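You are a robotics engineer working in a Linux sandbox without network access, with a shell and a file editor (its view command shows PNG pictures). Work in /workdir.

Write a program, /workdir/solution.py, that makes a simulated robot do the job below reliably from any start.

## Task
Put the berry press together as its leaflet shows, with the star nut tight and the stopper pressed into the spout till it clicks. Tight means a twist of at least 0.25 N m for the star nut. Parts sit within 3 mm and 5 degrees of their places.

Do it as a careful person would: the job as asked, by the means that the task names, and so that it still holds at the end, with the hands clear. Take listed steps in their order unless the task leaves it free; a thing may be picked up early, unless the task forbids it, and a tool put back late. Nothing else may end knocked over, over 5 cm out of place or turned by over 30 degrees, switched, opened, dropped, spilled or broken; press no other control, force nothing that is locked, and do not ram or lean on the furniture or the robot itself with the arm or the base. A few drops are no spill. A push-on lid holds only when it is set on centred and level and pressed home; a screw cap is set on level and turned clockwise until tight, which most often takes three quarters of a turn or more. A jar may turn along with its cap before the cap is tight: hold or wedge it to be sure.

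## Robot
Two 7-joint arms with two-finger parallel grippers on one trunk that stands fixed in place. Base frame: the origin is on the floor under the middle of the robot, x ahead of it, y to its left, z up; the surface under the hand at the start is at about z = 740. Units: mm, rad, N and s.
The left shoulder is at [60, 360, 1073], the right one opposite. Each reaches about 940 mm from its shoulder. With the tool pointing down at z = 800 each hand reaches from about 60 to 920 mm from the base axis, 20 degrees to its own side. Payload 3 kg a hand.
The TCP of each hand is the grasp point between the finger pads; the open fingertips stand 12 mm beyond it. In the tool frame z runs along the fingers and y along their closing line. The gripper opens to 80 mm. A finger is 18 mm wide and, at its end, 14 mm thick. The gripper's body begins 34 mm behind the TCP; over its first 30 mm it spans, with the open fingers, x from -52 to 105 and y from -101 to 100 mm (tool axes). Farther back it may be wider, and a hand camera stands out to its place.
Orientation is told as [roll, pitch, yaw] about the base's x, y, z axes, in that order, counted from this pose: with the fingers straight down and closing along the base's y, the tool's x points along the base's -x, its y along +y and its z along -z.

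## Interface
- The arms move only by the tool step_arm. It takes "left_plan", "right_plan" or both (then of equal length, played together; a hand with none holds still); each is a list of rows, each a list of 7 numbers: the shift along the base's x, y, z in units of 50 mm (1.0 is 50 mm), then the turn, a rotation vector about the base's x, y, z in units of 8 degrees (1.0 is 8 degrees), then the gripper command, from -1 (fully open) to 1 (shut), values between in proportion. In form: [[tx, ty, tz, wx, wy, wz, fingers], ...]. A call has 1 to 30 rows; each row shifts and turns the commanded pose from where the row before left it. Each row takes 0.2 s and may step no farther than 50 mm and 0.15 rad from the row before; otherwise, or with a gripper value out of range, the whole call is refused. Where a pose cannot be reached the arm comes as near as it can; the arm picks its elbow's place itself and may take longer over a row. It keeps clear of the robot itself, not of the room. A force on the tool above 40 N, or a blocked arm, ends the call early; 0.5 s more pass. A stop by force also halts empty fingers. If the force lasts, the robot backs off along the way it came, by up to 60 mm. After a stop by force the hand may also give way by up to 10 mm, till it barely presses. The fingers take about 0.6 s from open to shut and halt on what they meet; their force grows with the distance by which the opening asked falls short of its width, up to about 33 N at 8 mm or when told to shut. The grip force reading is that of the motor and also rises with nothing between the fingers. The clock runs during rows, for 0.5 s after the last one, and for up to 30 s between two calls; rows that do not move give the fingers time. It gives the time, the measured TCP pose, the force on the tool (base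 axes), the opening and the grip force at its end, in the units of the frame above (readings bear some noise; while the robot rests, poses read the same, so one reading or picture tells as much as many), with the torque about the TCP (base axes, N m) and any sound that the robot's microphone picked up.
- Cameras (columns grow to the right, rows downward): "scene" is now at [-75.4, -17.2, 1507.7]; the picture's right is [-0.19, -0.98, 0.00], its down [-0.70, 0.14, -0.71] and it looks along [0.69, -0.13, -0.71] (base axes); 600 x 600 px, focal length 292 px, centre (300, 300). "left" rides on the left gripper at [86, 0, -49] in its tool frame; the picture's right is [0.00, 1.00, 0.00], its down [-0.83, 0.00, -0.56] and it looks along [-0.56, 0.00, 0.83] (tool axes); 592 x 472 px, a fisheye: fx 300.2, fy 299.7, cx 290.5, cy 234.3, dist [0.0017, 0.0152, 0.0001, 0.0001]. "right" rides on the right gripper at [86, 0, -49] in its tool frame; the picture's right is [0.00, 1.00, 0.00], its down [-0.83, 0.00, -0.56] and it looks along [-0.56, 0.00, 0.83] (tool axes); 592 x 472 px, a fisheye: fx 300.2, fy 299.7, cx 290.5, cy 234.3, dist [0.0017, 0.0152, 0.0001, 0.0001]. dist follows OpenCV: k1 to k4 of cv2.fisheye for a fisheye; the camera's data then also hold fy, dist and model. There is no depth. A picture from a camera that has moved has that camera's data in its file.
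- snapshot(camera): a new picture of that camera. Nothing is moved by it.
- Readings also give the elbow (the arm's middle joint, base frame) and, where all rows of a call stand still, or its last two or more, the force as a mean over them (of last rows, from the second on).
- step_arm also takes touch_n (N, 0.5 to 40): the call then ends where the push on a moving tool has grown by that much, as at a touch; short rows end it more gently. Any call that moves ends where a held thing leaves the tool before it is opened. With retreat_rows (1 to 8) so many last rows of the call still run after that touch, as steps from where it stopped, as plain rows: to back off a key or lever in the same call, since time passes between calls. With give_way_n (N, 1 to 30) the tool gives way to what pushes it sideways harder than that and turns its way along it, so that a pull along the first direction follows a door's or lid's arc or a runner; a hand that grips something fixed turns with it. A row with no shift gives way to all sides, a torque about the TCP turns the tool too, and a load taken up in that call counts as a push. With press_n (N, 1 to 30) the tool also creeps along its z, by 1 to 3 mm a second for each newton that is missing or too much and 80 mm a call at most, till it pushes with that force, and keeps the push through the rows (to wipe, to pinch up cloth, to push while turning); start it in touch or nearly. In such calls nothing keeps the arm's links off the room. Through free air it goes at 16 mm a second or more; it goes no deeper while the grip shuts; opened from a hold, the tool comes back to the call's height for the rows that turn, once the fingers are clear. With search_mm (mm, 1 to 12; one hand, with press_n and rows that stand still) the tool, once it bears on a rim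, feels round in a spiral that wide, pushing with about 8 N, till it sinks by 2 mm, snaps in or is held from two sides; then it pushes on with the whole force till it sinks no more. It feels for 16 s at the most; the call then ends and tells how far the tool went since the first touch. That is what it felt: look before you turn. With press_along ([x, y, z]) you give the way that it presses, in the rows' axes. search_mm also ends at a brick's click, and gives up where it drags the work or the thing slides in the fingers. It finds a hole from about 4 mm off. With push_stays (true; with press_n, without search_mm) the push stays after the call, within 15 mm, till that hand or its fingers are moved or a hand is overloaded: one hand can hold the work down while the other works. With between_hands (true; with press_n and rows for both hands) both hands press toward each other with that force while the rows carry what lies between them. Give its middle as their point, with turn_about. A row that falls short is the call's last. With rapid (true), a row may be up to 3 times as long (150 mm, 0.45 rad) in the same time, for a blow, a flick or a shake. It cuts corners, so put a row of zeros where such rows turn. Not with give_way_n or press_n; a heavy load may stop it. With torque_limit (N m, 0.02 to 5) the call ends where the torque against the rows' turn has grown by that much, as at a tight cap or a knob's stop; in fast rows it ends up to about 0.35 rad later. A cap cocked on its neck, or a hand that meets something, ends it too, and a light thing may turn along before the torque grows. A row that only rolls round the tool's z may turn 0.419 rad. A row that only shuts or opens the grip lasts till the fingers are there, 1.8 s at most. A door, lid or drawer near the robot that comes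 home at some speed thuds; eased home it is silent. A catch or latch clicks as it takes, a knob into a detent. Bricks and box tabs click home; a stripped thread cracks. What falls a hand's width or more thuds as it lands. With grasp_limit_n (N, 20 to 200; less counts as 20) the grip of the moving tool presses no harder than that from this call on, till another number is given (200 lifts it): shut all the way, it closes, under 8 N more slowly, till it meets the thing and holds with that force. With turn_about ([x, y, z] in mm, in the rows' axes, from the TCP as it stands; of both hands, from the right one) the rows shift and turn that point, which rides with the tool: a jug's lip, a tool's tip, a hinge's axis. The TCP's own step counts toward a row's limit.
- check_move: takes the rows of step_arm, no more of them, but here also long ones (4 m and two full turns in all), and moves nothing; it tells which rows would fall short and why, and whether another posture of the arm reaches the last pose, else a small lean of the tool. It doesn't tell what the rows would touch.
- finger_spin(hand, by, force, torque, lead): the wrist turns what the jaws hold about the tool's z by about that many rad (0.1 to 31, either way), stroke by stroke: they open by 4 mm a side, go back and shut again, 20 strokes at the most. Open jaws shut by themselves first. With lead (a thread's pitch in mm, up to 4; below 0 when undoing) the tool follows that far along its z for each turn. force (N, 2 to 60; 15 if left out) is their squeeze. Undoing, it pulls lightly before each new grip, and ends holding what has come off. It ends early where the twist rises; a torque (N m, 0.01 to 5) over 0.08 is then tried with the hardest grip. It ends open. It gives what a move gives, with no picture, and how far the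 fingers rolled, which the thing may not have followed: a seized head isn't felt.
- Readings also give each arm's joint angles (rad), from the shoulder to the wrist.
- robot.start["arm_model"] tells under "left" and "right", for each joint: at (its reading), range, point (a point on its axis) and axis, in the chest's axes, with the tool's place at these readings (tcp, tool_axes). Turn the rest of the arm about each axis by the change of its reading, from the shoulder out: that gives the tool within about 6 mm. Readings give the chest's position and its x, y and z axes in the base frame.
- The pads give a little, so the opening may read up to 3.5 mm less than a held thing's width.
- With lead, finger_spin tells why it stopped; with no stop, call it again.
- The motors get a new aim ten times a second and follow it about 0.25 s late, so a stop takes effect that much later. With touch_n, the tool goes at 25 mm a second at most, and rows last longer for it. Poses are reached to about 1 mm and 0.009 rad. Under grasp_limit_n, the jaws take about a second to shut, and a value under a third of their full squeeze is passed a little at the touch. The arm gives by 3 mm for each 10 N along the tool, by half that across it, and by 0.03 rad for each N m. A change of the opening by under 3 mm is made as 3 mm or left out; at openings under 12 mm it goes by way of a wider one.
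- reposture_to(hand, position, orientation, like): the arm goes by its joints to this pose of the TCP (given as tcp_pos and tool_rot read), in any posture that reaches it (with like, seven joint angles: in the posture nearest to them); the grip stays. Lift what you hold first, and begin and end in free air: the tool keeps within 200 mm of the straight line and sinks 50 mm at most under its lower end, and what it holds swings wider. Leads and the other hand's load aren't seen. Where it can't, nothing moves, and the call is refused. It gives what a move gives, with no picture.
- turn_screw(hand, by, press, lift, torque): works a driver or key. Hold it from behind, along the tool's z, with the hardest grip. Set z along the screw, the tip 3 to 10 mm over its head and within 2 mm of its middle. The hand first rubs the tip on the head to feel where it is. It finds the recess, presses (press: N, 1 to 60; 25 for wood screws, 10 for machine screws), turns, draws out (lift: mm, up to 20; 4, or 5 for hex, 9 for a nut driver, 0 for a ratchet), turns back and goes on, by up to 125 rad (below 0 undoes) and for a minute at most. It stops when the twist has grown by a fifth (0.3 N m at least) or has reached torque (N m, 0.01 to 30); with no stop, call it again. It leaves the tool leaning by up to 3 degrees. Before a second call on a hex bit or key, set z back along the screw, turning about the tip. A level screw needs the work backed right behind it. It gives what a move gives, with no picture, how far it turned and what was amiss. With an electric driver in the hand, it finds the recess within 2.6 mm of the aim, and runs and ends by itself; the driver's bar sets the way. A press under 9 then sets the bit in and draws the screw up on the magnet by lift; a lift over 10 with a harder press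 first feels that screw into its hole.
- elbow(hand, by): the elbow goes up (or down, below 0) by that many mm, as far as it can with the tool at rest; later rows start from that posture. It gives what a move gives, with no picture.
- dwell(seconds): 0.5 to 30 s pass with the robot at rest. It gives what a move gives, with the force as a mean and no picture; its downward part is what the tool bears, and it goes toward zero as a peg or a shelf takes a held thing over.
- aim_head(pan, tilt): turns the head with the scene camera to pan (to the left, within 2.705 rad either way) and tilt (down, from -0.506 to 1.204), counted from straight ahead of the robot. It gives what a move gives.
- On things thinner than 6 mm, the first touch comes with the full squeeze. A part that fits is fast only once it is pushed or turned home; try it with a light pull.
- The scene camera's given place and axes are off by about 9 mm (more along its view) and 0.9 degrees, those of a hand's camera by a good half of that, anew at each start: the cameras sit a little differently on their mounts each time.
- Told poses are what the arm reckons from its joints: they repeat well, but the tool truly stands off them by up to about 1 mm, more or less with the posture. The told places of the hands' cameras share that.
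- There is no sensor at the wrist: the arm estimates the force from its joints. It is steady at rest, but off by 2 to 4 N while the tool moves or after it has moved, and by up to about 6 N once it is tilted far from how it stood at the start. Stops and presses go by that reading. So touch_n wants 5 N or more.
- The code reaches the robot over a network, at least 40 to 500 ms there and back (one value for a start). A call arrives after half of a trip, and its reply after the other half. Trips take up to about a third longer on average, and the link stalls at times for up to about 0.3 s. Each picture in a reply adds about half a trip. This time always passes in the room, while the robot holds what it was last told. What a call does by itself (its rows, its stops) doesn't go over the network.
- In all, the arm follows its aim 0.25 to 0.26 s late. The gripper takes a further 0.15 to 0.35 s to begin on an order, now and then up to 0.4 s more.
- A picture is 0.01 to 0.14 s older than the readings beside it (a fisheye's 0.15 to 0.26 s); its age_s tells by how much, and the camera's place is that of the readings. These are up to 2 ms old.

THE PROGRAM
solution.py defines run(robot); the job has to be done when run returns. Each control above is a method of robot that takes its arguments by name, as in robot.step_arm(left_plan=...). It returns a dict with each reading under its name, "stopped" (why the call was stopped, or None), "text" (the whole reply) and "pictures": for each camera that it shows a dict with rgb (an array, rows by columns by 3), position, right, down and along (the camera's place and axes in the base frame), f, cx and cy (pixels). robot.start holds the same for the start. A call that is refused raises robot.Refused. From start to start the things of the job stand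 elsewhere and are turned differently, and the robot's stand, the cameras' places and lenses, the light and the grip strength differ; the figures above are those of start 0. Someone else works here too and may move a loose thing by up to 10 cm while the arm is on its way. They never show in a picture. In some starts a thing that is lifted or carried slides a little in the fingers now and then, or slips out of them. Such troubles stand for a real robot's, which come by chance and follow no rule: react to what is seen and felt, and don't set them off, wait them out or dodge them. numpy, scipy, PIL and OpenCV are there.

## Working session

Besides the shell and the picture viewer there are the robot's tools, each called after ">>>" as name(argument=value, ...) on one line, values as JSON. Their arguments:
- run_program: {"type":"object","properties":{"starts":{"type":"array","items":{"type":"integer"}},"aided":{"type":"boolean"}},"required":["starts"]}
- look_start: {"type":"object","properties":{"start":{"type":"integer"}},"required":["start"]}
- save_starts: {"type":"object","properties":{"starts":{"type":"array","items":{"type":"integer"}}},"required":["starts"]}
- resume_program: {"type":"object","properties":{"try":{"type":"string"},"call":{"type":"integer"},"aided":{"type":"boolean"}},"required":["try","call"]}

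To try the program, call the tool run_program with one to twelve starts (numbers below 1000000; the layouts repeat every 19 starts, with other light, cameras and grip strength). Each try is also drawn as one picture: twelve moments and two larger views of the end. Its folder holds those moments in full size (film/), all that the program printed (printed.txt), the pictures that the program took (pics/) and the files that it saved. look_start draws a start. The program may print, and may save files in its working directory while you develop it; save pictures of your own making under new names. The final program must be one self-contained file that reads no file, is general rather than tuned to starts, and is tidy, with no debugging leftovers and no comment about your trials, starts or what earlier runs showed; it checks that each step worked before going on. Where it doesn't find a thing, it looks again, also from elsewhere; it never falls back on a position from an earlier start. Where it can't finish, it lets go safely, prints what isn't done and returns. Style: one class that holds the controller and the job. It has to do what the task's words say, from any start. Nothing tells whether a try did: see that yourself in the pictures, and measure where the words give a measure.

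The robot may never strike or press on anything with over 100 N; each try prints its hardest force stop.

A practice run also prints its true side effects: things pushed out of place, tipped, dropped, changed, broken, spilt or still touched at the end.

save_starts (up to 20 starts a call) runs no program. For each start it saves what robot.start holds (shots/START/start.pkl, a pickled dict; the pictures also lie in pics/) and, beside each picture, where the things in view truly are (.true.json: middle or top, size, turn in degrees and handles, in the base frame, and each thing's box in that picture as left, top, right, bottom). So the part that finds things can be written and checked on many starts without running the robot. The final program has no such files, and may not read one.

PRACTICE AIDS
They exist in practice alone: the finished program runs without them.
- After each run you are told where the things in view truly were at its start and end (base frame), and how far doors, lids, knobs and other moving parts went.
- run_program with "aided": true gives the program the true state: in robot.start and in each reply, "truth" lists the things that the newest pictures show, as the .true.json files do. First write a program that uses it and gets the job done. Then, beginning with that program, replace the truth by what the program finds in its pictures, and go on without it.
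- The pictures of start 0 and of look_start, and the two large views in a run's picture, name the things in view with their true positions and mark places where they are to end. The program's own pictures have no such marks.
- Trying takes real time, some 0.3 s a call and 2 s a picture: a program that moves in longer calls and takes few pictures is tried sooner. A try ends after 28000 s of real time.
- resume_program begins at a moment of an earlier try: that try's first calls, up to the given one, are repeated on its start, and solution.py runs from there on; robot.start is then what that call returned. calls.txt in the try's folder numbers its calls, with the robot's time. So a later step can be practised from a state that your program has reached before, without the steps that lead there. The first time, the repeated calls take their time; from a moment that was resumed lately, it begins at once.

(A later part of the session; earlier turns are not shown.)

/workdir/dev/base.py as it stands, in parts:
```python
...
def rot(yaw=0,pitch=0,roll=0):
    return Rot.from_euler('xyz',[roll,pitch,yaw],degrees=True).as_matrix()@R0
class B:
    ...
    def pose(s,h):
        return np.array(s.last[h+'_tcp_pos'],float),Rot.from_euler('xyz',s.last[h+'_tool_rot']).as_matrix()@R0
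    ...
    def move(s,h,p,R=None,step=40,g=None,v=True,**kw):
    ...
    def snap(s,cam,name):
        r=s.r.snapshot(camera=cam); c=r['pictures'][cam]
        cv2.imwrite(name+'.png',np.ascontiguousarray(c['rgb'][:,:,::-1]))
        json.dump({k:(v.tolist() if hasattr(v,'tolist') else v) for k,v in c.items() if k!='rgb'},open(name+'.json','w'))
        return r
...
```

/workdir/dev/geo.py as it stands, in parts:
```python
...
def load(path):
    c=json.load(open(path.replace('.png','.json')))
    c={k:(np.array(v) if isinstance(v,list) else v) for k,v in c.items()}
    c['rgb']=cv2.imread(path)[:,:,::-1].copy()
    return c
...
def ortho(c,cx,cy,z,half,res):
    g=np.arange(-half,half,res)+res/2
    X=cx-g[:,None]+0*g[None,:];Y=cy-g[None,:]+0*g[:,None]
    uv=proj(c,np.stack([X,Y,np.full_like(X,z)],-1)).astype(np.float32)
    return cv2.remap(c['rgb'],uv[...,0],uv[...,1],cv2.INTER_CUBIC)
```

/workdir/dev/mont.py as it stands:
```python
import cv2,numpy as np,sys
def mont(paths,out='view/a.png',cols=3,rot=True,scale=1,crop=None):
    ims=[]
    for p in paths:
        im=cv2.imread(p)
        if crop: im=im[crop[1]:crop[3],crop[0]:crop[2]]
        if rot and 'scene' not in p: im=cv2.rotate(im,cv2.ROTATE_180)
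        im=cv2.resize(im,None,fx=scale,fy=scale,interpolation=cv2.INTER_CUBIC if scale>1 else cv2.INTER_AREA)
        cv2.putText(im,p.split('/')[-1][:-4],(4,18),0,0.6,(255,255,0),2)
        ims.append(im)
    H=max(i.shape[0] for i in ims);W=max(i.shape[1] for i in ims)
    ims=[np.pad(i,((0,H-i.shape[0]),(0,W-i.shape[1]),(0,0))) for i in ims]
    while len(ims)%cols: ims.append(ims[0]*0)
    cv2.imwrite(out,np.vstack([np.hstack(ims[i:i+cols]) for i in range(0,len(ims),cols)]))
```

```bash
cd /workdir
cat > dev/t3.py <<'EOF'
import sys; sys.path.insert(0,'dev')
from geo import *
def findbase(c):
    o=ortho(c,560,0,775,500,4).astype(np.float32)
    w=np.median(o[90:160,60:190].reshape(-1,3),0)
    q=np.log((o+4)/(w+4))
    m=((q[...,1]-q[...,0]>0.25)&(q[...,1]<-0.55)).astype(np.float32)
    g=np.arange(-35,36)*4.; r=np.hypot(g[:,None],g[None,:]); k=(r<95)/(r<95).sum()-0.7*((r>110)&(r<140))/((r>110)&(r<140)).sum()
    s=cv2.filter2D(m,-1,k.astype(np.float32)); i,j=np.unravel_index(s.argmax(),s.shape)
    return np.array([560+500-4*i-2,500-4*j-2.]),s.max()
if __name__=='__main__':
    for s in range(19):
        print(s,findbase(load(f'shots/{s}/pics/000_scene.png')))
EOF
python3 dev/t3.py
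(cat dev/base.py; cat dev/geo.py; sed -n '/^def findbase/,/return/p' dev/t3.py; cat <<'EOF'
def look(b,h,P,dist,name,yaw=0,pitch=0):
    R=rot(yaw,pitch); al=R@np.array([-0.5627,0,0.8267])
    t=np.array(P)-al*dist-R@np.array([86,0,-49.])
    b.move(h,t,R,v=False); b.snap(h,name)
def run(robot):
    b=B(robot)
    b.move('left',[380,380,1120],rot(),v=False); b.move('right',[380,-380,1120],rot(),v=False)
    c=b.snap('scene','scene')['pictures']['scene']
    S,_=findbase(c); print(S); P=np.r_[S,781]
    for h,sg in (('left',1),('right',-1)):
        R=rot(0,15); off=R@np.array([86,0,-49.])
        b.move(h,np.r_[S[0]-190,S[1]+sg*270,1150]-off,R,v=False); b.snap(h,h+'_s0')
        b.move(h,np.r_[S[0]+50,S[1]+sg*270,1150]-off,R,v=False); b.snap(h,h+'_s1')
        b.move(h,[380,sg*380,1120],rot(),v=False)
    for h,sg in (('left',1),('right',-1)):
        look(b,h,P,330,h+'_c0',0,20)
        look(b,h,P,290,h+'_c1',60 if sg>0 else 90)
        look(b,h,P,290,h+'_c2',0)
        look(b,h,P,290,h+'_c3',-120 if sg>0 else -90)
        b.move(h,[S[0]-75,S[1],980],rot(),v=False)
        b.move(h,[S[0]-75,S[1],870],rot(),v=False); b.snap(h,h+'_c4')
        b.move(h,[S[0]-75,S[1],1000],rot(),v=False)
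        b.move(h,[380,sg*380,1120],rot(),v=False)
EOF
) > solution.py
```

```text
0 (array([566., -50.]), np.float32(0.552012))
1 (array([586., 134.]), np.float32(0.8784687))
2 (array([498.,  82.]), np.float32(0.7842933))
3 (array([514., 146.]), np.float32(0.869384))
4 (array([562.,   2.]), np.float32(0.5701063))
5 (array([458.,  22.]), np.float32(0.8819566))
6 (array([530.,  42.]), np.float32(0.812298))
7 (array([470.,  66.]), np.float32(0.8441895))
8 (array([526.,  38.]), np.float32(0.77946967))
9 (array([562.,   2.]), np.float32(0.79273325))
10 (array([470., 138.]), np.float32(0.8799556))
11 (array([ 578., -106.]), np.float32(0.4404333))
12 (array([502.,  70.]), np.float32(0.7988082))
13 (array([462., -30.]), np.float32(0.6016411))
14 (array([538., -14.]), np.float32(0.5098595))
15 (array([550.,   2.]), np.float32(0.5884855))
16 (array([550.,  -2.]), np.float32(0.524869))
17 (array([566., 110.]), np.float32(0.8550429))
18 (array([626., 130.]), np.float32(0.84720236))
```

>>> run_program(starts=[0,1,2,3,4,5,6,7,8,9])

```text
start 0: the program ran to its end; ended at 75 s after 39 calls; force stops 0; side effects: none; picture: runs/007_start0/film.png
truly, at the start (base frame, mm): oak stave middle [639.0, 258.0, 796.0], turned -98.0 degrees; oak stave middle [633.0, 219.0, 796.0], turned -98.0 degrees; oak stave middle [627.0, 179.0, 796.0], turned -98.0 degrees; oak stave middle [622.0, 140.0, 796.0], turned -98.0 degrees; oak stave middle [681.0, 252.0, 796.0], turned -98.0 degrees; oak stave middle [675.0, 213.0, 796.0], turned -98.0 degrees; oak stave middle [669.0, 173.0, 796.0], turned -98.0 degrees; oak stave middle [663.0, 133.0, 796.0], turned -98.0 degrees; oak stave middle [722.0, 246.0, 796.0], turned -98.0 degrees; oak stave middle [716.0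, 207.0, 796.0], turned -98.0 degrees; oak stave middle [710.0, 167.0, 796.0], turned -98.0 degrees; oak stave middle [705.0, 127.0, 796.0], turned -98.0 degrees; drain disc middle [462.0, -237.0, 750.0], turned 135.0 degrees; beech plunger middle [441.0, -451.0, 766.0], turned 154.0 degrees; basket hoop middle [663.0, -254.0, 749.0], turned 119.0 degrees; walnut spacer middle [665.0, -433.0, 751.0], turned -83.0 degrees
truly, at the end (base frame, mm): oak stave middle [639.0, 258.0, 796.0], turned -98.0 degrees; oak stave middle [633.0, 219.0, 796.0], turned -98.0 degrees; oak stave middle [627.0, 179.0, 796.0], turned -98.0 degrees; oak stave middle [622.0, 140.0, 796.0], turned -98.0 degrees; oak stave middle [681.0, 252.0, 796.0], turned -98.0 degrees; oak stave middle [675.0, 213.0, 796.0], turned -98.0 degrees; oak stave middle [669.0, 173.0, 796.0], turned -98.0 degrees; oak stave middle [663.0, 133.0, 796.0], turned -98.0 degrees; oak stave middle [722.0, 246.0, 796.0], turned -98.0 degrees; oak stave middle [716.0, 207.0, 796.0], turned -98.0 degrees; oak stave middle [710.0, 167.0, 796.0], turned -98.0 degrees; oak stave middle [705.0, 127.0, 796.0], turned -98.0 degrees; drain disc middle [462.0, -237.0, 750.0], turned 135.0 degrees; beech plunger middle [441.0, -451.0, 766.0], turned 154.0 degrees; basket hoop middle [663.0, -254.0, 749.0], turned 119.0 degrees; walnut spacer middle [665.0, -433.0, 751.0], turned -83.0 degrees
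[566. -50.]

start 1: the program ran to its end; ended at 64 s after 39 calls; force stops 0; side effects: none; picture: runs/007_start1/film.png
truly, at the start (base frame, mm): oak stave middle [633.0, 443.0, 796.0], turned -88.0 degrees; oak stave middle [634.0, 403.0, 796.0], turned -88.0 degrees; oak stave middle [636.0, 363.0, 796.0], turned -88.0 degrees; oak stave middle [638.0, 323.0, 796.0], turned -88.0 degrees; oak stave middle [675.0, 444.0, 796.0], turned -88.0 degrees; oak stave middle [676.0, 404.0, 796.0], turned -88.0 degrees; oak stave middle [678.0, 364.0, 796.0], turned -88.0 degrees; oak stave middle [680.0, 324.0, 796.0], turned -88.0 degrees; oak stave middle [717.0, 446.0, 796.0], turned -88.0 degrees; oak stave middle [718.0, 406.0, 796.0], turned -88.0 degrees; oak stave middle [720.0, 366.0, 796.0], turned -88.0 degrees; oak stave middle [722.0, 326.0, 796.0], turned -88.0 degrees; drain disc middle [490.0, -250.0, 750.0], turned 38.0 degrees; beech plunger middle [699.0, -322.0, 766.0], turned -19.0 degrees; basket hoop middle [666.0, -80.0, 749.0], turned -85.0 degrees; walnut spacer middle [432.0, 29.0, 751.0], turned -150.0 degrees
truly, at the end (base frame, mm): oak stave middle [633.0, 443.0, 796.0], turned -88.0 degrees; oak stave middle [634.0, 403.0, 796.0], turned -88.0 degrees; oak stave middle [636.0, 363.0, 796.0], turned -88.0 degrees; oak stave middle [638.0, 323.0, 796.0], turned -88.0 degrees; oak stave middle [675.0, 444.0, 796.0], turned -88.0 degrees; oak stave middle [676.0, 404.0, 796.0], turned -88.0 degrees; oak stave middle [678.0, 364.0, 796.0], turned -88.0 degrees; oak stave middle [680.0, 324.0, 796.0], turned -88.0 degrees; oak stave middle [717.0, 446.0, 796.0], turned -88.0 degrees; oak stave middle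 [718.0, 406.0, 796.0], turned -88.0 degrees; oak stave middle [720.0, 366.0, 796.0], turned -88.0 degrees; oak stave middle [722.0, 326.0, 796.0], turned -88.0 degrees; drain disc middle [490.0, -250.0, 750.0], turned 38.0 degrees; beech plunger middle [699.0, -322.0, 766.0], turned -19.0 degrees; basket hoop middle [666.0, -80.0, 749.0], turned -85.0 degrees; walnut spacer middle [432.0, 29.0, 751.0], turned -150.0 degrees
[586. 134.]

start 2: the program ran to its end; ended at 71 s after 39 calls; force stops 0; side effects: none; picture: runs/007_start2/film.png
truly, at the start (base frame, mm): oak stave middle [496.0, 408.0, 796.0], turned -78.0 degrees; oak stave middle [504.0, 369.0, 796.0], turned -78.0 degrees; oak stave middle [512.0, 330.0, 796.0], turned -78.0 degrees; oak stave middle [521.0, 291.0, 796.0], turned -78.0 degrees; oak stave middle [537.0, 417.0, 796.0], turned -78.0 degrees; oak stave middle [545.0, 378.0, 796.0], turned -78.0 degrees; oak stave middle [554.0, 339.0, 796.0], turned -78.0 degrees; oak stave middle [562.0, 299.0, 796.0], turned -78.0 degrees; oak stave middle [578.0, 426.0, 796.0], turned -78.0 degrees; oak stave middle [586.0, 386.0, 796.0], turned -78.0 degrees; oak stave middle [595.0, 347.0, 796.0], turned -78.0 degrees; oak stave middle [603.0, 308.0, 796.0], turned -78.0 degrees; drain disc middle [597.0, -101.0, 750.0], turned -104.0 degrees; beech plunger middle [366.0, -174.0, 766.0], turned -50.0 degrees; basket hoop middle [547.0, -284.0, 749.0], turned -178.0 degrees; walnut spacer middle [627.0, 0.0, 751.0], turned -87.0 degrees
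truly, at the end (base frame, mm): oak stave middle [496.0, 408.0, 796.0], turned -78.0 degrees; oak stave middle [504.0, 369.0, 796.0], turned -78.0 degrees; oak stave middle [512.0, 330.0, 796.0], turned -78.0 degrees; oak stave middle [521.0, 291.0, 796.0], turned -78.0 degrees; oak stave middle [537.0, 417.0, 796.0], turned -78.0 degrees; oak stave middle [545.0, 378.0, 796.0], turned -78.0 degrees; oak stave middle [554.0, 339.0, 796.0], turned -78.0 degrees; oak stave middle [562.0, 299.0, 796.0], turned -78.0 degrees; oak stave middle [578.0, 426.0, 796.0], turned -78.0 degrees; oak stave middle [586.0, 386.0, 796.0], turned -78.0 degrees; oak stave middle [595.0, 347.0, 796.0], turned -78.0 degrees; oak stave middle [603.0, 308.0, 796.0], turned -78.0 degrees; drain disc middle [597.0, -101.0, 750.0], turned -104.0 degrees; beech plunger middle [366.0, -174.0, 766.0], turned -50.0 degrees; basket hoop middle [547.0, -284.0, 749.0], turned -178.0 degrees; walnut spacer middle [627.0, 0.0, 751.0], turned -87.0 degrees
[498.  82.]

start 3: the program ran to its end; ended at 72 s after 39 calls; force stops 0; side effects: none; picture: runs/007_start3/film.png
truly, at the start (base frame, mm): oak stave middle [531.0, 445.0, 796.0], turned -117.0 degrees; oak stave middle [513.0, 410.0, 796.0], turned -117.0 degrees; oak stave middle [494.0, 374.0, 796.0], turned -117.0 degrees; oak stave middle [476.0, 339.0, 796.0], turned -117.0 degrees; oak stave middle [568.0, 426.0, 796.0], turned -117.0 degrees; oak stave middle [550.0, 390.0, 796.0], turned -117.0 degrees; oak stave middle [532.0, 355.0, 796.0], turned -117.0 degrees; oak stave middle [513.0, 319.0, 796.0], turned -117.0 degrees; oak stave middle [606.0, 407.0, 796.0], turned -117.0 degrees; oak stave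 middle [587.0, 371.0, 796.0], turned -117.0 degrees; oak stave middle [569.0, 336.0, 796.0], turned -117.0 degrees; oak stave middle [551.0, 300.0, 796.0], turned -117.0 degrees; drain disc middle [348.0, 23.0, 750.0], turned 140.0 degrees; beech plunger middle [400.0, -227.0, 766.0], turned 121.0 degrees; basket hoop middle [607.0, -113.0, 749.0], turned -73.0 degrees; walnut spacer middle [679.0, 135.0, 751.0], turned 88.0 degrees
truly, at the end (base frame, mm): oak stave middle [531.0, 445.0, 796.0], turned -117.0 degrees; oak stave middle [513.0, 410.0, 796.0], turned -117.0 degrees; oak stave middle [494.0, 374.0, 796.0], turned -117.0 degrees; oak stave middle [476.0, 339.0, 796.0], turned -117.0 degrees; oak stave middle [568.0, 426.0, 796.0], turned -117.0 degrees; oak stave middle [550.0, 390.0, 796.0], turned -117.0 degrees; oak stave middle [532.0, 355.0, 796.0], turned -117.0 degrees; oak stave middle [513.0, 319.0, 796.0], turned -117.0 degrees; oak stave middle [606.0, 407.0, 796.0], turned -117.0 degrees; oak stave middle [587.0, 371.0, 796.0], turned -117.0 degrees; oak stave middle [569.0, 336.0, 796.0], turned -117.0 degrees; oak stave middle [551.0, 300.0, 796.0], turned -117.0 degrees; drain disc middle [348.0, 23.0, 750.0], turned 140.0 degrees; beech plunger middle [400.0, -227.0, 766.0], turned 121.0 degrees; basket hoop middle [607.0, -113.0, 749.0], turned -73.0 degrees; walnut spacer middle [679.0, 135.0, 751.0], turned 88.0 degrees
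[510. 146.]

start 4: the program ran to its end; ended at 65 s after 39 calls; force stops 0; side effects: none; picture: runs/007_start4/film.png
truly, at the start (base frame, mm): oak stave middle [648.0, 280.0, 796.0], turned -112.0 degrees; oak stave middle [633.0, 243.0, 796.0], turned -112.0 degrees; oak stave middle [618.0, 206.0, 796.0], turned -112.0 degrees; oak stave middle [603.0, 169.0, 796.0], turned -112.0 degrees; oak stave middle [687.0, 264.0, 796.0], turned -112.0 degrees; oak stave middle [672.0, 227.0, 796.0], turned -112.0 degrees; oak stave middle [657.0, 190.0, 796.0], turned -112.0 degrees; oak stave middle [642.0, 153.0, 796.0], turned -112.0 degrees; oak stave middle [726.0, 248.0, 796.0], turned -112.0 degrees; oak stave middle [711.0, 211.0, 796.0], turned -112.0 degrees; oak stave middle [696.0, 174.0, 796.0], turned -112.0 degrees; oak stave middle [681.0, 137.0, 796.0], turned -112.0 degrees; drain disc middle [416.0, -103.0, 750.0], turned -163.0 degrees; beech plunger middle [470.0, -312.0, 766.0], turned 137.0 degrees; basket hoop middle [670.0, -243.0, 749.0], turned -5.0 degrees; walnut spacer middle [567.0, -469.0, 751.0], turned -27.0 degrees
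truly, at the end (base frame, mm): oak stave middle [648.0, 280.0, 796.0], turned -112.0 degrees; oak stave middle [633.0, 243.0, 796.0], turned -112.0 degrees; oak stave middle [618.0, 206.0, 796.0], turned -112.0 degrees; oak stave middle [603.0, 169.0, 796.0], turned -112.0 degrees; oak stave middle [687.0, 264.0, 796.0], turned -112.0 degrees; oak stave middle [672.0, 227.0, 796.0], turned -112.0 degrees; oak stave middle [657.0, 190.0, 796.0], turned -112.0 degrees; oak stave middle [642.0, 153.0, 796.0], turned -112.0 degrees; oak stave middle [726.0, 248.0, 796.0], turned -112.0 degrees; oak stave middle [711.0, 211.0, 796.0], turned -112.0 degrees; oak stave middle [696.0, 174.0, 796.0], turned -112.0 degrees; oak stave middle [681.0, 137.0, 796.0], turned -112.0 degrees; drain disc middle [416.0, -103.0, 750.0], turned -163.0 degrees; beech plunger middle [470.0, -312.0, 766.0], turned 137.0 degrees; basket hoop middle [670.0, -243.0, 749.0], turned -5.0 degrees; walnut spacer middle [567.0, -469.0, 751.0], turned -27.0 degrees
[562.   2.]

start 5: the program ran to its end; ended at 69 s after 39 calls; force stops 0; side effects: none; picture: runs/007_start5/film.png
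truly, at the start (base frame, mm): oak stave middle [529.0, 318.0, 796.0], turned -106.0 degrees; oak stave middle [518.0, 279.0, 796.0], turned -106.0 degrees; oak stave middle [507.0, 241.0, 796.0], turned -106.0 degrees; oak stave middle [497.0, 202.0, 796.0], turned -106.0 degrees; oak stave middle [569.0, 306.0, 796.0], turned -106.0 degrees; oak stave middle [559.0, 268.0, 796.0], turned -106.0 degrees; oak stave middle [548.0, 229.0, 796.0], turned -106.0 degrees; oak stave middle [537.0, 191.0, 796.0], turned -106.0 degrees; oak stave middle [610.0, 295.0, 796.0], turned -106.0 degrees; oak stave middle [599.0, 256.0, 796.0], turned -106.0 degrees; oak stave middle [588.0, 218.0, 796.0], turned -106.0 degrees; oak stave middle [577.0, 179.0, 796.0], turned -106.0 degrees; drain disc middle [257.0, 85.0, 750.0], turned 145.0 degrees; beech plunger middle [354.0, -391.0, 766.0], turned -4.0 degrees; basket hoop middle [647.0, -352.0, 749.0], turned -105.0 degrees; walnut spacer middle [408.0, -139.0, 751.0], turned 48.0 degrees
truly, at the end (base frame, mm): oak stave middle [529.0, 318.0, 796.0], turned -106.0 degrees; oak stave middle [518.0, 279.0, 796.0], turned -106.0 degrees; oak stave middle [507.0, 241.0, 796.0], turned -106.0 degrees; oak stave middle [497.0, 202.0, 796.0], turned -106.0 degrees; oak stave middle [569.0, 306.0, 796.0], turned -106.0 degrees; oak stave middle [559.0, 268.0, 796.0], turned -106.0 degrees; oak stave middle [548.0, 229.0, 796.0], turned -106.0 degrees; oak stave middle [537.0, 191.0, 796.0], turned -106.0 degrees; oak stave middle [610.0, 295.0, 796.0], turned -106.0 degrees; oak stave middle [599.0, 256.0, 796.0], turned -106.0 degrees; oak stave middle [588.0, 218.0, 796.0], turned -106.0 degrees; oak stave middle [577.0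, 179.0, 796.0], turned -106.0 degrees; drain disc middle [257.0, 85.0, 750.0], turned 145.0 degrees; beech plunger middle [354.0, -391.0, 766.0], turned -4.0 degrees; basket hoop middle [647.0, -352.0, 749.0], turned -105.0 degrees; walnut spacer middle [408.0, -139.0, 751.0], turned 48.0 degrees
[458.  22.]

start 6: the program ran to its end; ended at 77 s after 39 calls; force stops 0; side effects: none; picture: runs/007_start6/film.png
truly, at the start (base frame, mm): oak stave middle [486.0, 379.0, 796.0], turned -95.0 degrees; oak stave middle [483.0, 339.0, 796.0], turned -95.0 degrees; oak stave middle [479.0, 299.0, 796.0], turned -95.0 degrees; oak stave middle [475.0, 259.0, 796.0], turned -95.0 degrees; oak stave middle [528.0, 375.0, 796.0], turned -95.0 degrees; oak stave middle [524.0, 335.0, 796.0], turned -95.0 degrees; oak stave middle [521.0, 295.0, 796.0], turned -95.0 degrees; oak stave middle [517.0, 256.0, 796.0], turned -95.0 degrees; oak stave middle [570.0, 371.0, 796.0], turned -95.0 degrees; oak stave middle [566.0, 332.0, 796.0], turned -95.0 degrees; oak stave middle [563.0, 292.0, 796.0], turned -95.0 degrees; oak stave middle [559.0, 252.0, 796.0], turned -95.0 degrees; drain disc middle [321.0, -72.0, 750.0], turned -101.0 degrees; beech plunger middle [384.0, -226.0, 766.0], turned 167.0 degrees; basket hoop middle [599.0, -186.0, 749.0], turned -21.0 degrees; walnut spacer middle [747.0, -347.0, 751.0], turned 39.0 degrees
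truly, at the end (base frame, mm): oak stave middle [486.0, 379.0, 796.0], turned -95.0 degrees; oak stave middle [483.0, 339.0, 796.0], turned -95.0 degrees; oak stave middle [479.0, 299.0, 796.0], turned -95.0 degrees; oak stave middle [475.0, 259.0, 796.0], turned -95.0 degrees; oak stave middle [528.0, 375.0, 796.0], turned -95.0 degrees; oak stave middle [524.0, 335.0, 796.0], turned -95.0 degrees; oak stave middle [521.0, 295.0, 796.0], turned -95.0 degrees; oak stave middle [517.0, 256.0, 796.0], turned -95.0 degrees; oak stave middle [570.0, 371.0, 796.0], turned -95.0 degrees; oak stave middle [566.0, 332.0, 796.0], turned -95.0 degrees; oak stave middle [563.0, 292.0, 796.0], turned -95.0 degrees; oak stave middle [559.0, 252.0, 796.0], turned -95.0 degrees; drain disc middle [321.0, -72.0, 750.0], turned -101.0 degrees; beech plunger middle [384.0, -226.0, 766.0], turned 167.0 degrees; basket hoop middle [599.0, -186.0, 749.0], turned -21.0 degrees; walnut spacer middle [747.0, -347.0, 751.0], turned 39.0 degrees
[526.  42.]

start 7: the program ran to its end; ended at 64 s after 39 calls; force stops 0; side effects: none; picture: runs/007_start7/film.png
truly, at the start (base frame, mm): oak stave middle [520.0, 289.0, 796.0], turned -70.0 degrees; oak stave middle [534.0, 251.0, 796.0], turned -70.0 degrees; oak stave middle [548.0, 214.0, 796.0], turned -70.0 degrees; oak stave middle [561.0, 176.0, 796.0], turned -70.0 degrees; oak stave middle [560.0, 303.0, 796.0], turned -70.0 degrees; oak stave middle [573.0, 266.0, 796.0], turned -70.0 degrees; oak stave middle [587.0, 228.0, 796.0], turned -70.0 degrees; oak stave middle [601.0, 190.0, 796.0], turned -70.0 degrees; oak stave middle [599.0, 317.0, 796.0], turned -70.0 degrees; oak stave middle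 [613.0, 280.0, 796.0], turned -70.0 degrees; oak stave middle [627.0, 242.0, 796.0], turned -70.0 degrees; oak stave middle [640.0, 205.0, 796.0], turned -70.0 degrees; drain disc middle [341.0, -138.0, 750.0], turned 135.0 degrees; beech plunger middle [356.0, -298.0, 766.0], turned 119.0 degrees; basket hoop middle [566.0, -147.0, 749.0], turned -82.0 degrees; walnut spacer middle [599.0, -395.0, 751.0], turned -95.0 degrees
truly, at the end (base frame, mm): oak stave middle [520.0, 289.0, 796.0], turned -70.0 degrees; oak stave middle [534.0, 251.0, 796.0], turned -70.0 degrees; oak stave middle [548.0, 214.0, 796.0], turned -70.0 degrees; oak stave middle [561.0, 176.0, 796.0], turned -70.0 degrees; oak stave middle [560.0, 303.0, 796.0], turned -70.0 degrees; oak stave middle [573.0, 266.0, 796.0], turned -70.0 degrees; oak stave middle [587.0, 228.0, 796.0], turned -70.0 degrees; oak stave middle [601.0, 190.0, 796.0], turned -70.0 degrees; oak stave middle [599.0, 317.0, 796.0], turned -70.0 degrees; oak stave middle [613.0, 280.0, 796.0], turned -70.0 degrees; oak stave middle [627.0, 242.0, 796.0], turned -70.0 degrees; oak stave middle [640.0, 205.0, 796.0], turned -70.0 degrees; drain disc middle [341.0, -138.0, 750.0], turned 135.0 degrees; beech plunger middle [356.0, -298.0, 766.0], turned 119.0 degrees; basket hoop middle [566.0, -147.0, 749.0], turned -82.0 degrees; walnut spacer middle [599.0, -395.0, 751.0], turned -95.0 degrees
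[470.  66.]

start 8: the program ran to its end; ended at 63 s after 39 calls; force stops 1, the hardest at 40 N; side effects: none; picture: runs/007_start8/film.png
truly, at the start (base frame, mm): oak stave middle [528.0, 390.0, 796.0], turned -87.0 degrees; oak stave middle [530.0, 350.0, 796.0], turned -87.0 degrees; oak stave middle [532.0, 310.0, 796.0], turned -87.0 degrees; oak stave middle [535.0, 270.0, 796.0], turned -87.0 degrees; oak stave middle [569.0, 393.0, 796.0], turned -87.0 degrees; oak stave middle [572.0, 353.0, 796.0], turned -87.0 degrees; oak stave middle [574.0, 313.0, 796.0], turned -87.0 degrees; oak stave middle [577.0, 273.0, 796.0], turned -87.0 degrees; oak stave middle [611.0, 395.0, 796.0], turned -87.0 degrees; oak stave middle [614.0, 355.0, 796.0], turned -87.0 degrees; oak stave middle [616.0, 315.0, 796.0], turned -87.0 degrees; oak stave middle [619.0, 275.0, 796.0], turned -87.0 degrees; drain disc middle [382.0, -182.0, 750.0], turned -133.0 degrees; beech plunger middle [397.0, -415.0, 766.0], turned -10.0 degrees; basket hoop middle [562.0, -218.0, 749.0], turned -74.0 degrees; walnut spacer middle [641.0, -374.0, 751.0], turned 14.0 degrees
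truly, at the end (base frame, mm): oak stave middle [528.0, 390.0, 796.0], turned -87.0 degrees; oak stave middle [530.0, 350.0, 796.0], turned -87.0 degrees; oak stave middle [532.0, 310.0, 796.0], turned -87.0 degrees; oak stave middle [535.0, 270.0, 796.0], turned -87.0 degrees; oak stave middle [569.0, 393.0, 796.0], turned -87.0 degrees; oak stave middle [572.0, 353.0, 796.0], turned -87.0 degrees; oak stave middle [574.0, 313.0, 796.0], turned -87.0 degrees; oak stave middle [577.0, 273.0, 796.0], turned -87.0 degrees; oak stave middle [611.0, 395.0, 796.0], turned -87.0 degrees; oak stave middle [614.0, 355.0, 796.0], turned -87.0 degrees; oak stave middle [616.0, 315.0, 796.0], turned -87.0 degrees; oak stave middle [619.0, 275.0, 796.0], turned -87.0 degrees; drain disc middle [382.0, -182.0, 750.0], turned -133.0 degrees; beech plunger middle [397.0, -415.0, 766.0], turned -10.0 degrees; basket hoop middle [562.0, -218.0, 749.0], turned -74.0 degrees; walnut spacer middle [641.0, -374.0, 751.0], turned 14.0 degrees
[526.  38.]

start 9: the program ran to its end; ended at 70 s after 39 calls; force stops 0; side effects: none; picture: runs/007_start9/film.png
truly, at the start (base frame, mm): oak stave middle [517.0, 314.0, 796.0], turned -92.0 degrees; oak stave middle [516.0, 274.0, 796.0], turned -92.0 degrees; oak stave middle [514.0, 234.0, 796.0], turned -92.0 degrees; oak stave middle [513.0, 194.0, 796.0], turned -92.0 degrees; oak stave middle [559.0, 312.0, 796.0], turned -92.0 degrees; oak stave middle [558.0, 272.0, 796.0], turned -92.0 degrees; oak stave middle [556.0, 232.0, 796.0], turned -92.0 degrees; oak stave middle [555.0, 192.0, 796.0], turned -92.0 degrees; oak stave middle [601.0, 311.0, 796.0], turned -92.0 degrees; oak stave middle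 [600.0, 271.0, 796.0], turned -92.0 degrees; oak stave middle [598.0, 231.0, 796.0], turned -92.0 degrees; oak stave middle [597.0, 191.0, 796.0], turned -92.0 degrees; drain disc middle [398.0, -163.0, 750.0], turned 117.0 degrees; beech plunger middle [644.0, -429.0, 766.0], turned -170.0 degrees; basket hoop middle [680.0, -234.0, 749.0], turned 10.0 degrees; walnut spacer middle [863.0, -317.0, 751.0], turned 29.0 degrees
truly, at the end (base frame, mm): oak stave middle [517.0, 314.0, 796.0], turned -92.0 degrees; oak stave middle [516.0, 274.0, 796.0], turned -92.0 degrees; oak stave middle [514.0, 234.0, 796.0], turned -92.0 degrees; oak stave middle [513.0, 194.0, 796.0], turned -92.0 degrees; oak stave middle [559.0, 312.0, 796.0], turned -92.0 degrees; oak stave middle [558.0, 272.0, 796.0], turned -92.0 degrees; oak stave middle [556.0, 232.0, 796.0], turned -92.0 degrees; oak stave middle [555.0, 192.0, 796.0], turned -92.0 degrees; oak stave middle [601.0, 311.0, 796.0], turned -92.0 degrees; oak stave middle [600.0, 271.0, 796.0], turned -92.0 degrees; oak stave middle [598.0, 231.0, 796.0], turned -92.0 degrees; oak stave middle [597.0, 191.0, 796.0], turned -92.0 degrees; drain disc middle [398.0, -163.0, 750.0], turned 117.0 degrees; beech plunger middle [644.0, -429.0, 766.0], turned -170.0 degrees; basket hoop middle [680.0, -234.0, 749.0], turned 10.0 degrees; walnut spacer middle [863.0, -317.0, 751.0], turned 29.0 degrees
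[562.   2.]
```

```bash
cd /workdir; cat runs/007_start8/calls.txt | tr '\n' ';'; python3 -c "
import sys; sys.path.insert(0,'dev')
from mont import mont
d='runs/007_start8/'
mont([d+n+'.png' for n in 'scene left_s0 left_s1 right_s0 right_s1 left_c0 left_c1 left_c2 left_c3 left_c4 right_c0 right_c1 right_c2 right_c3 right_c4'.split()],cols=4,scale=0.7)
"
```

```text
1 1.2 s step_arm;2 4.1 s step_arm;3 4.2 s snapshot;4 5.6 s step_arm;5 5.8 s snapshot;6 7.9 s step_arm;7 8.1 s snapshot;8 11.0 s step_arm;9 12.5 s step_arm;10 12.7 s snapshot;11 14.7 s step_arm;12 14.8 s snapshot;13 17.2 s step_arm;14 20.6 s step_arm;15 20.8 s snapshot;16 23.9 s step_arm;17 24.0 s snapshot;18 26.4 s step_arm;19 26.7 s snapshot;20 30.4 s step_arm;21 30.6 s snapshot;22 34.4 s step_arm;23 36.0 s step_arm;24 36.2 s snapshot;25 37.7 s step_arm;26 40.4 s step_arm;27 43.6 s step_arm;28 43.8 s snapshot;29 47.0 s step_arm;30 47.1 s snapshot;31 50.3 s step_arm;32 50.5 s snapshot;33 53.9 s step_arm;34 54.0 s snapshot;35 57.2 s step_arm;36 58.4 s step_arm;37 58.6 s snapshot;38 60.2 s step_arm;39 63.2 s step_arm;
```

View /workdir/view/a.png

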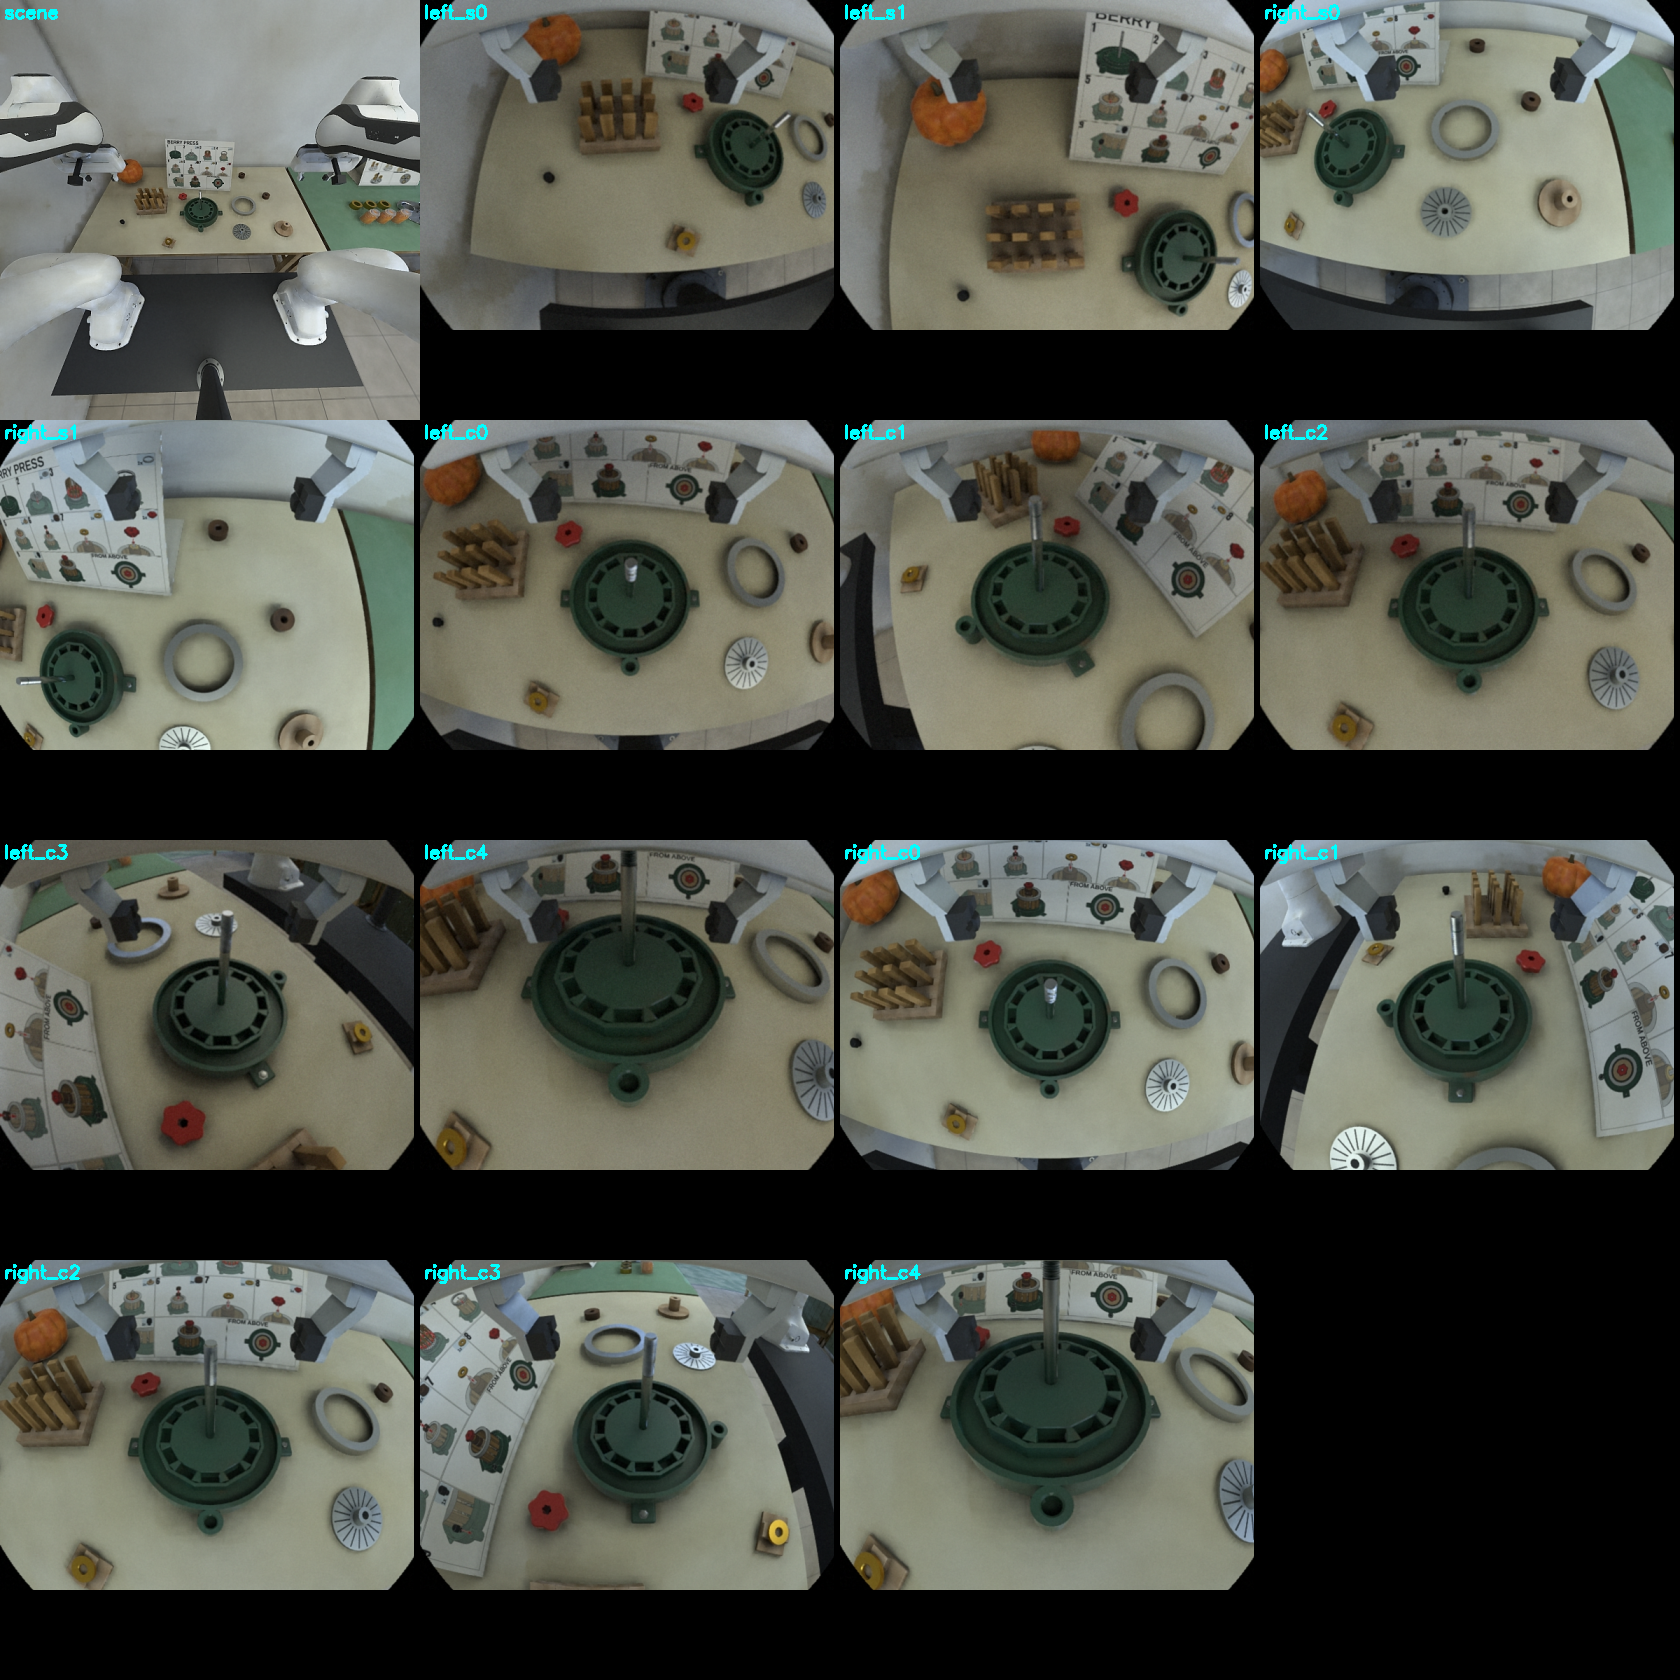

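```bash
cd /workdir; python3 -c "
import sys; sys.path.insert(0,'dev')
from geo import *
for s,S in ((8,[526,38,0]),(6,[526,42,0])):
  d='runs/007_start%d/'%s
  for n in 'left_s0 left_s1 right_s0 right_s1 left_c0 left_c1 left_c2 left_c3 left_c4 right_c0 right_c1 right_c2 right_c3 right_c4'.split():
    c=load(d+n+'.png'); print(n,(c['position']-S).round(0),c['along'].round(2),end='; ')
  print()
"; cat runs/007_start6/calls.txt | grep step | cut -d' ' -f1,2| tr '\n' ';'
```

```text
left_s0 [-189.  270. 1150.] [ 0.33  0.   -0.94]; left_s1 [  52.  270. 1149.] [ 0.33 -0.   -0.95]; right_s0 [-189. -271. 1150.] [ 0.33  0.   -0.95]; right_s1 [  51. -271. 1150.] [ 0.32  0.   -0.95]; left_c0 [ -82.    2. 1102.] [ 0.25  0.   -0.97]; left_c1 [ -81. -141. 1021.] [ 0.28  0.49 -0.83]; left_c2 [-162.    0. 1021.] [ 0.56 -0.   -0.83]; left_c3 [  81.  142. 1021.] [-0.28 -0.49 -0.83]; left_c4 [-159.   -0.  922.] [ 0.55 -0.   -0.83]; right_c0 [ -81.   -0. 1101.] [ 0.25 -0.   -0.97]; right_c1 [   2. -163. 1021.] [-0.01  0.57 -0.82]; right_c2 [-163.   -0. 1021.] [ 0.56 -0.   -0.83]; right_c3 [   0.  163. 1022.] [ 0.   -0.56 -0.83]; right_c4 [-160.   -0.  920.] [ 0.56 -0.   -0.83]; 
left_s0 [-188.  270. 1149.] [ 0.33 -0.   -0.94]; left_s1 [  50.  271. 1151.] [ 0.33  0.   -0.94]; right_s0 [-192. -273. 1150.] [ 0.33 -0.   -0.94]; right_s1 [  49. -269. 1150.] [ 0.33  0.   -0.94]; left_c0 [-8.000e+01  1.000e+00  1.101e+03] [ 0.24  0.   -0.97]; left_c1 [ -81. -142. 1021.] [ 0.28  0.49 -0.83]; left_c2 [-163.    0. 1020.] [ 0.57  0.   -0.82]; left_c3 [  83.  140. 1021.] [-0.27 -0.49 -0.83]; left_c4 [-160.    0.  920.] [ 0.56  0.   -0.83]; right_c0 [ -82.   -2. 1102.] [ 0.24  0.   -0.97]; right_c1 [-1.00e+00 -1.63e+02  1.02e+03] [ 0.01  0.56 -0.83]; right_c2 [-163.   -2. 1021.] [ 0.56 -0.   -0.83];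 right_c3 [  -0.  162. 1021.] [ 0.   -0.56 -0.83]; right_c4 [-162.   -1.  919.] [ 0.56  0.   -0.83]; 
1 2.3;2 5.7;4 7.6;6 11.2;8 14.0;9 16.4;11 19.9;13 23.6;14 27.1;16 30.1;18 34.0;20 38.4;22 42.7;23 44.1;25 46.2;26 49.0;27 53.0;29 57.5;31 61.2;33 65.7;35 70.2;36 71.8;38 73.9;39 77.1;
```

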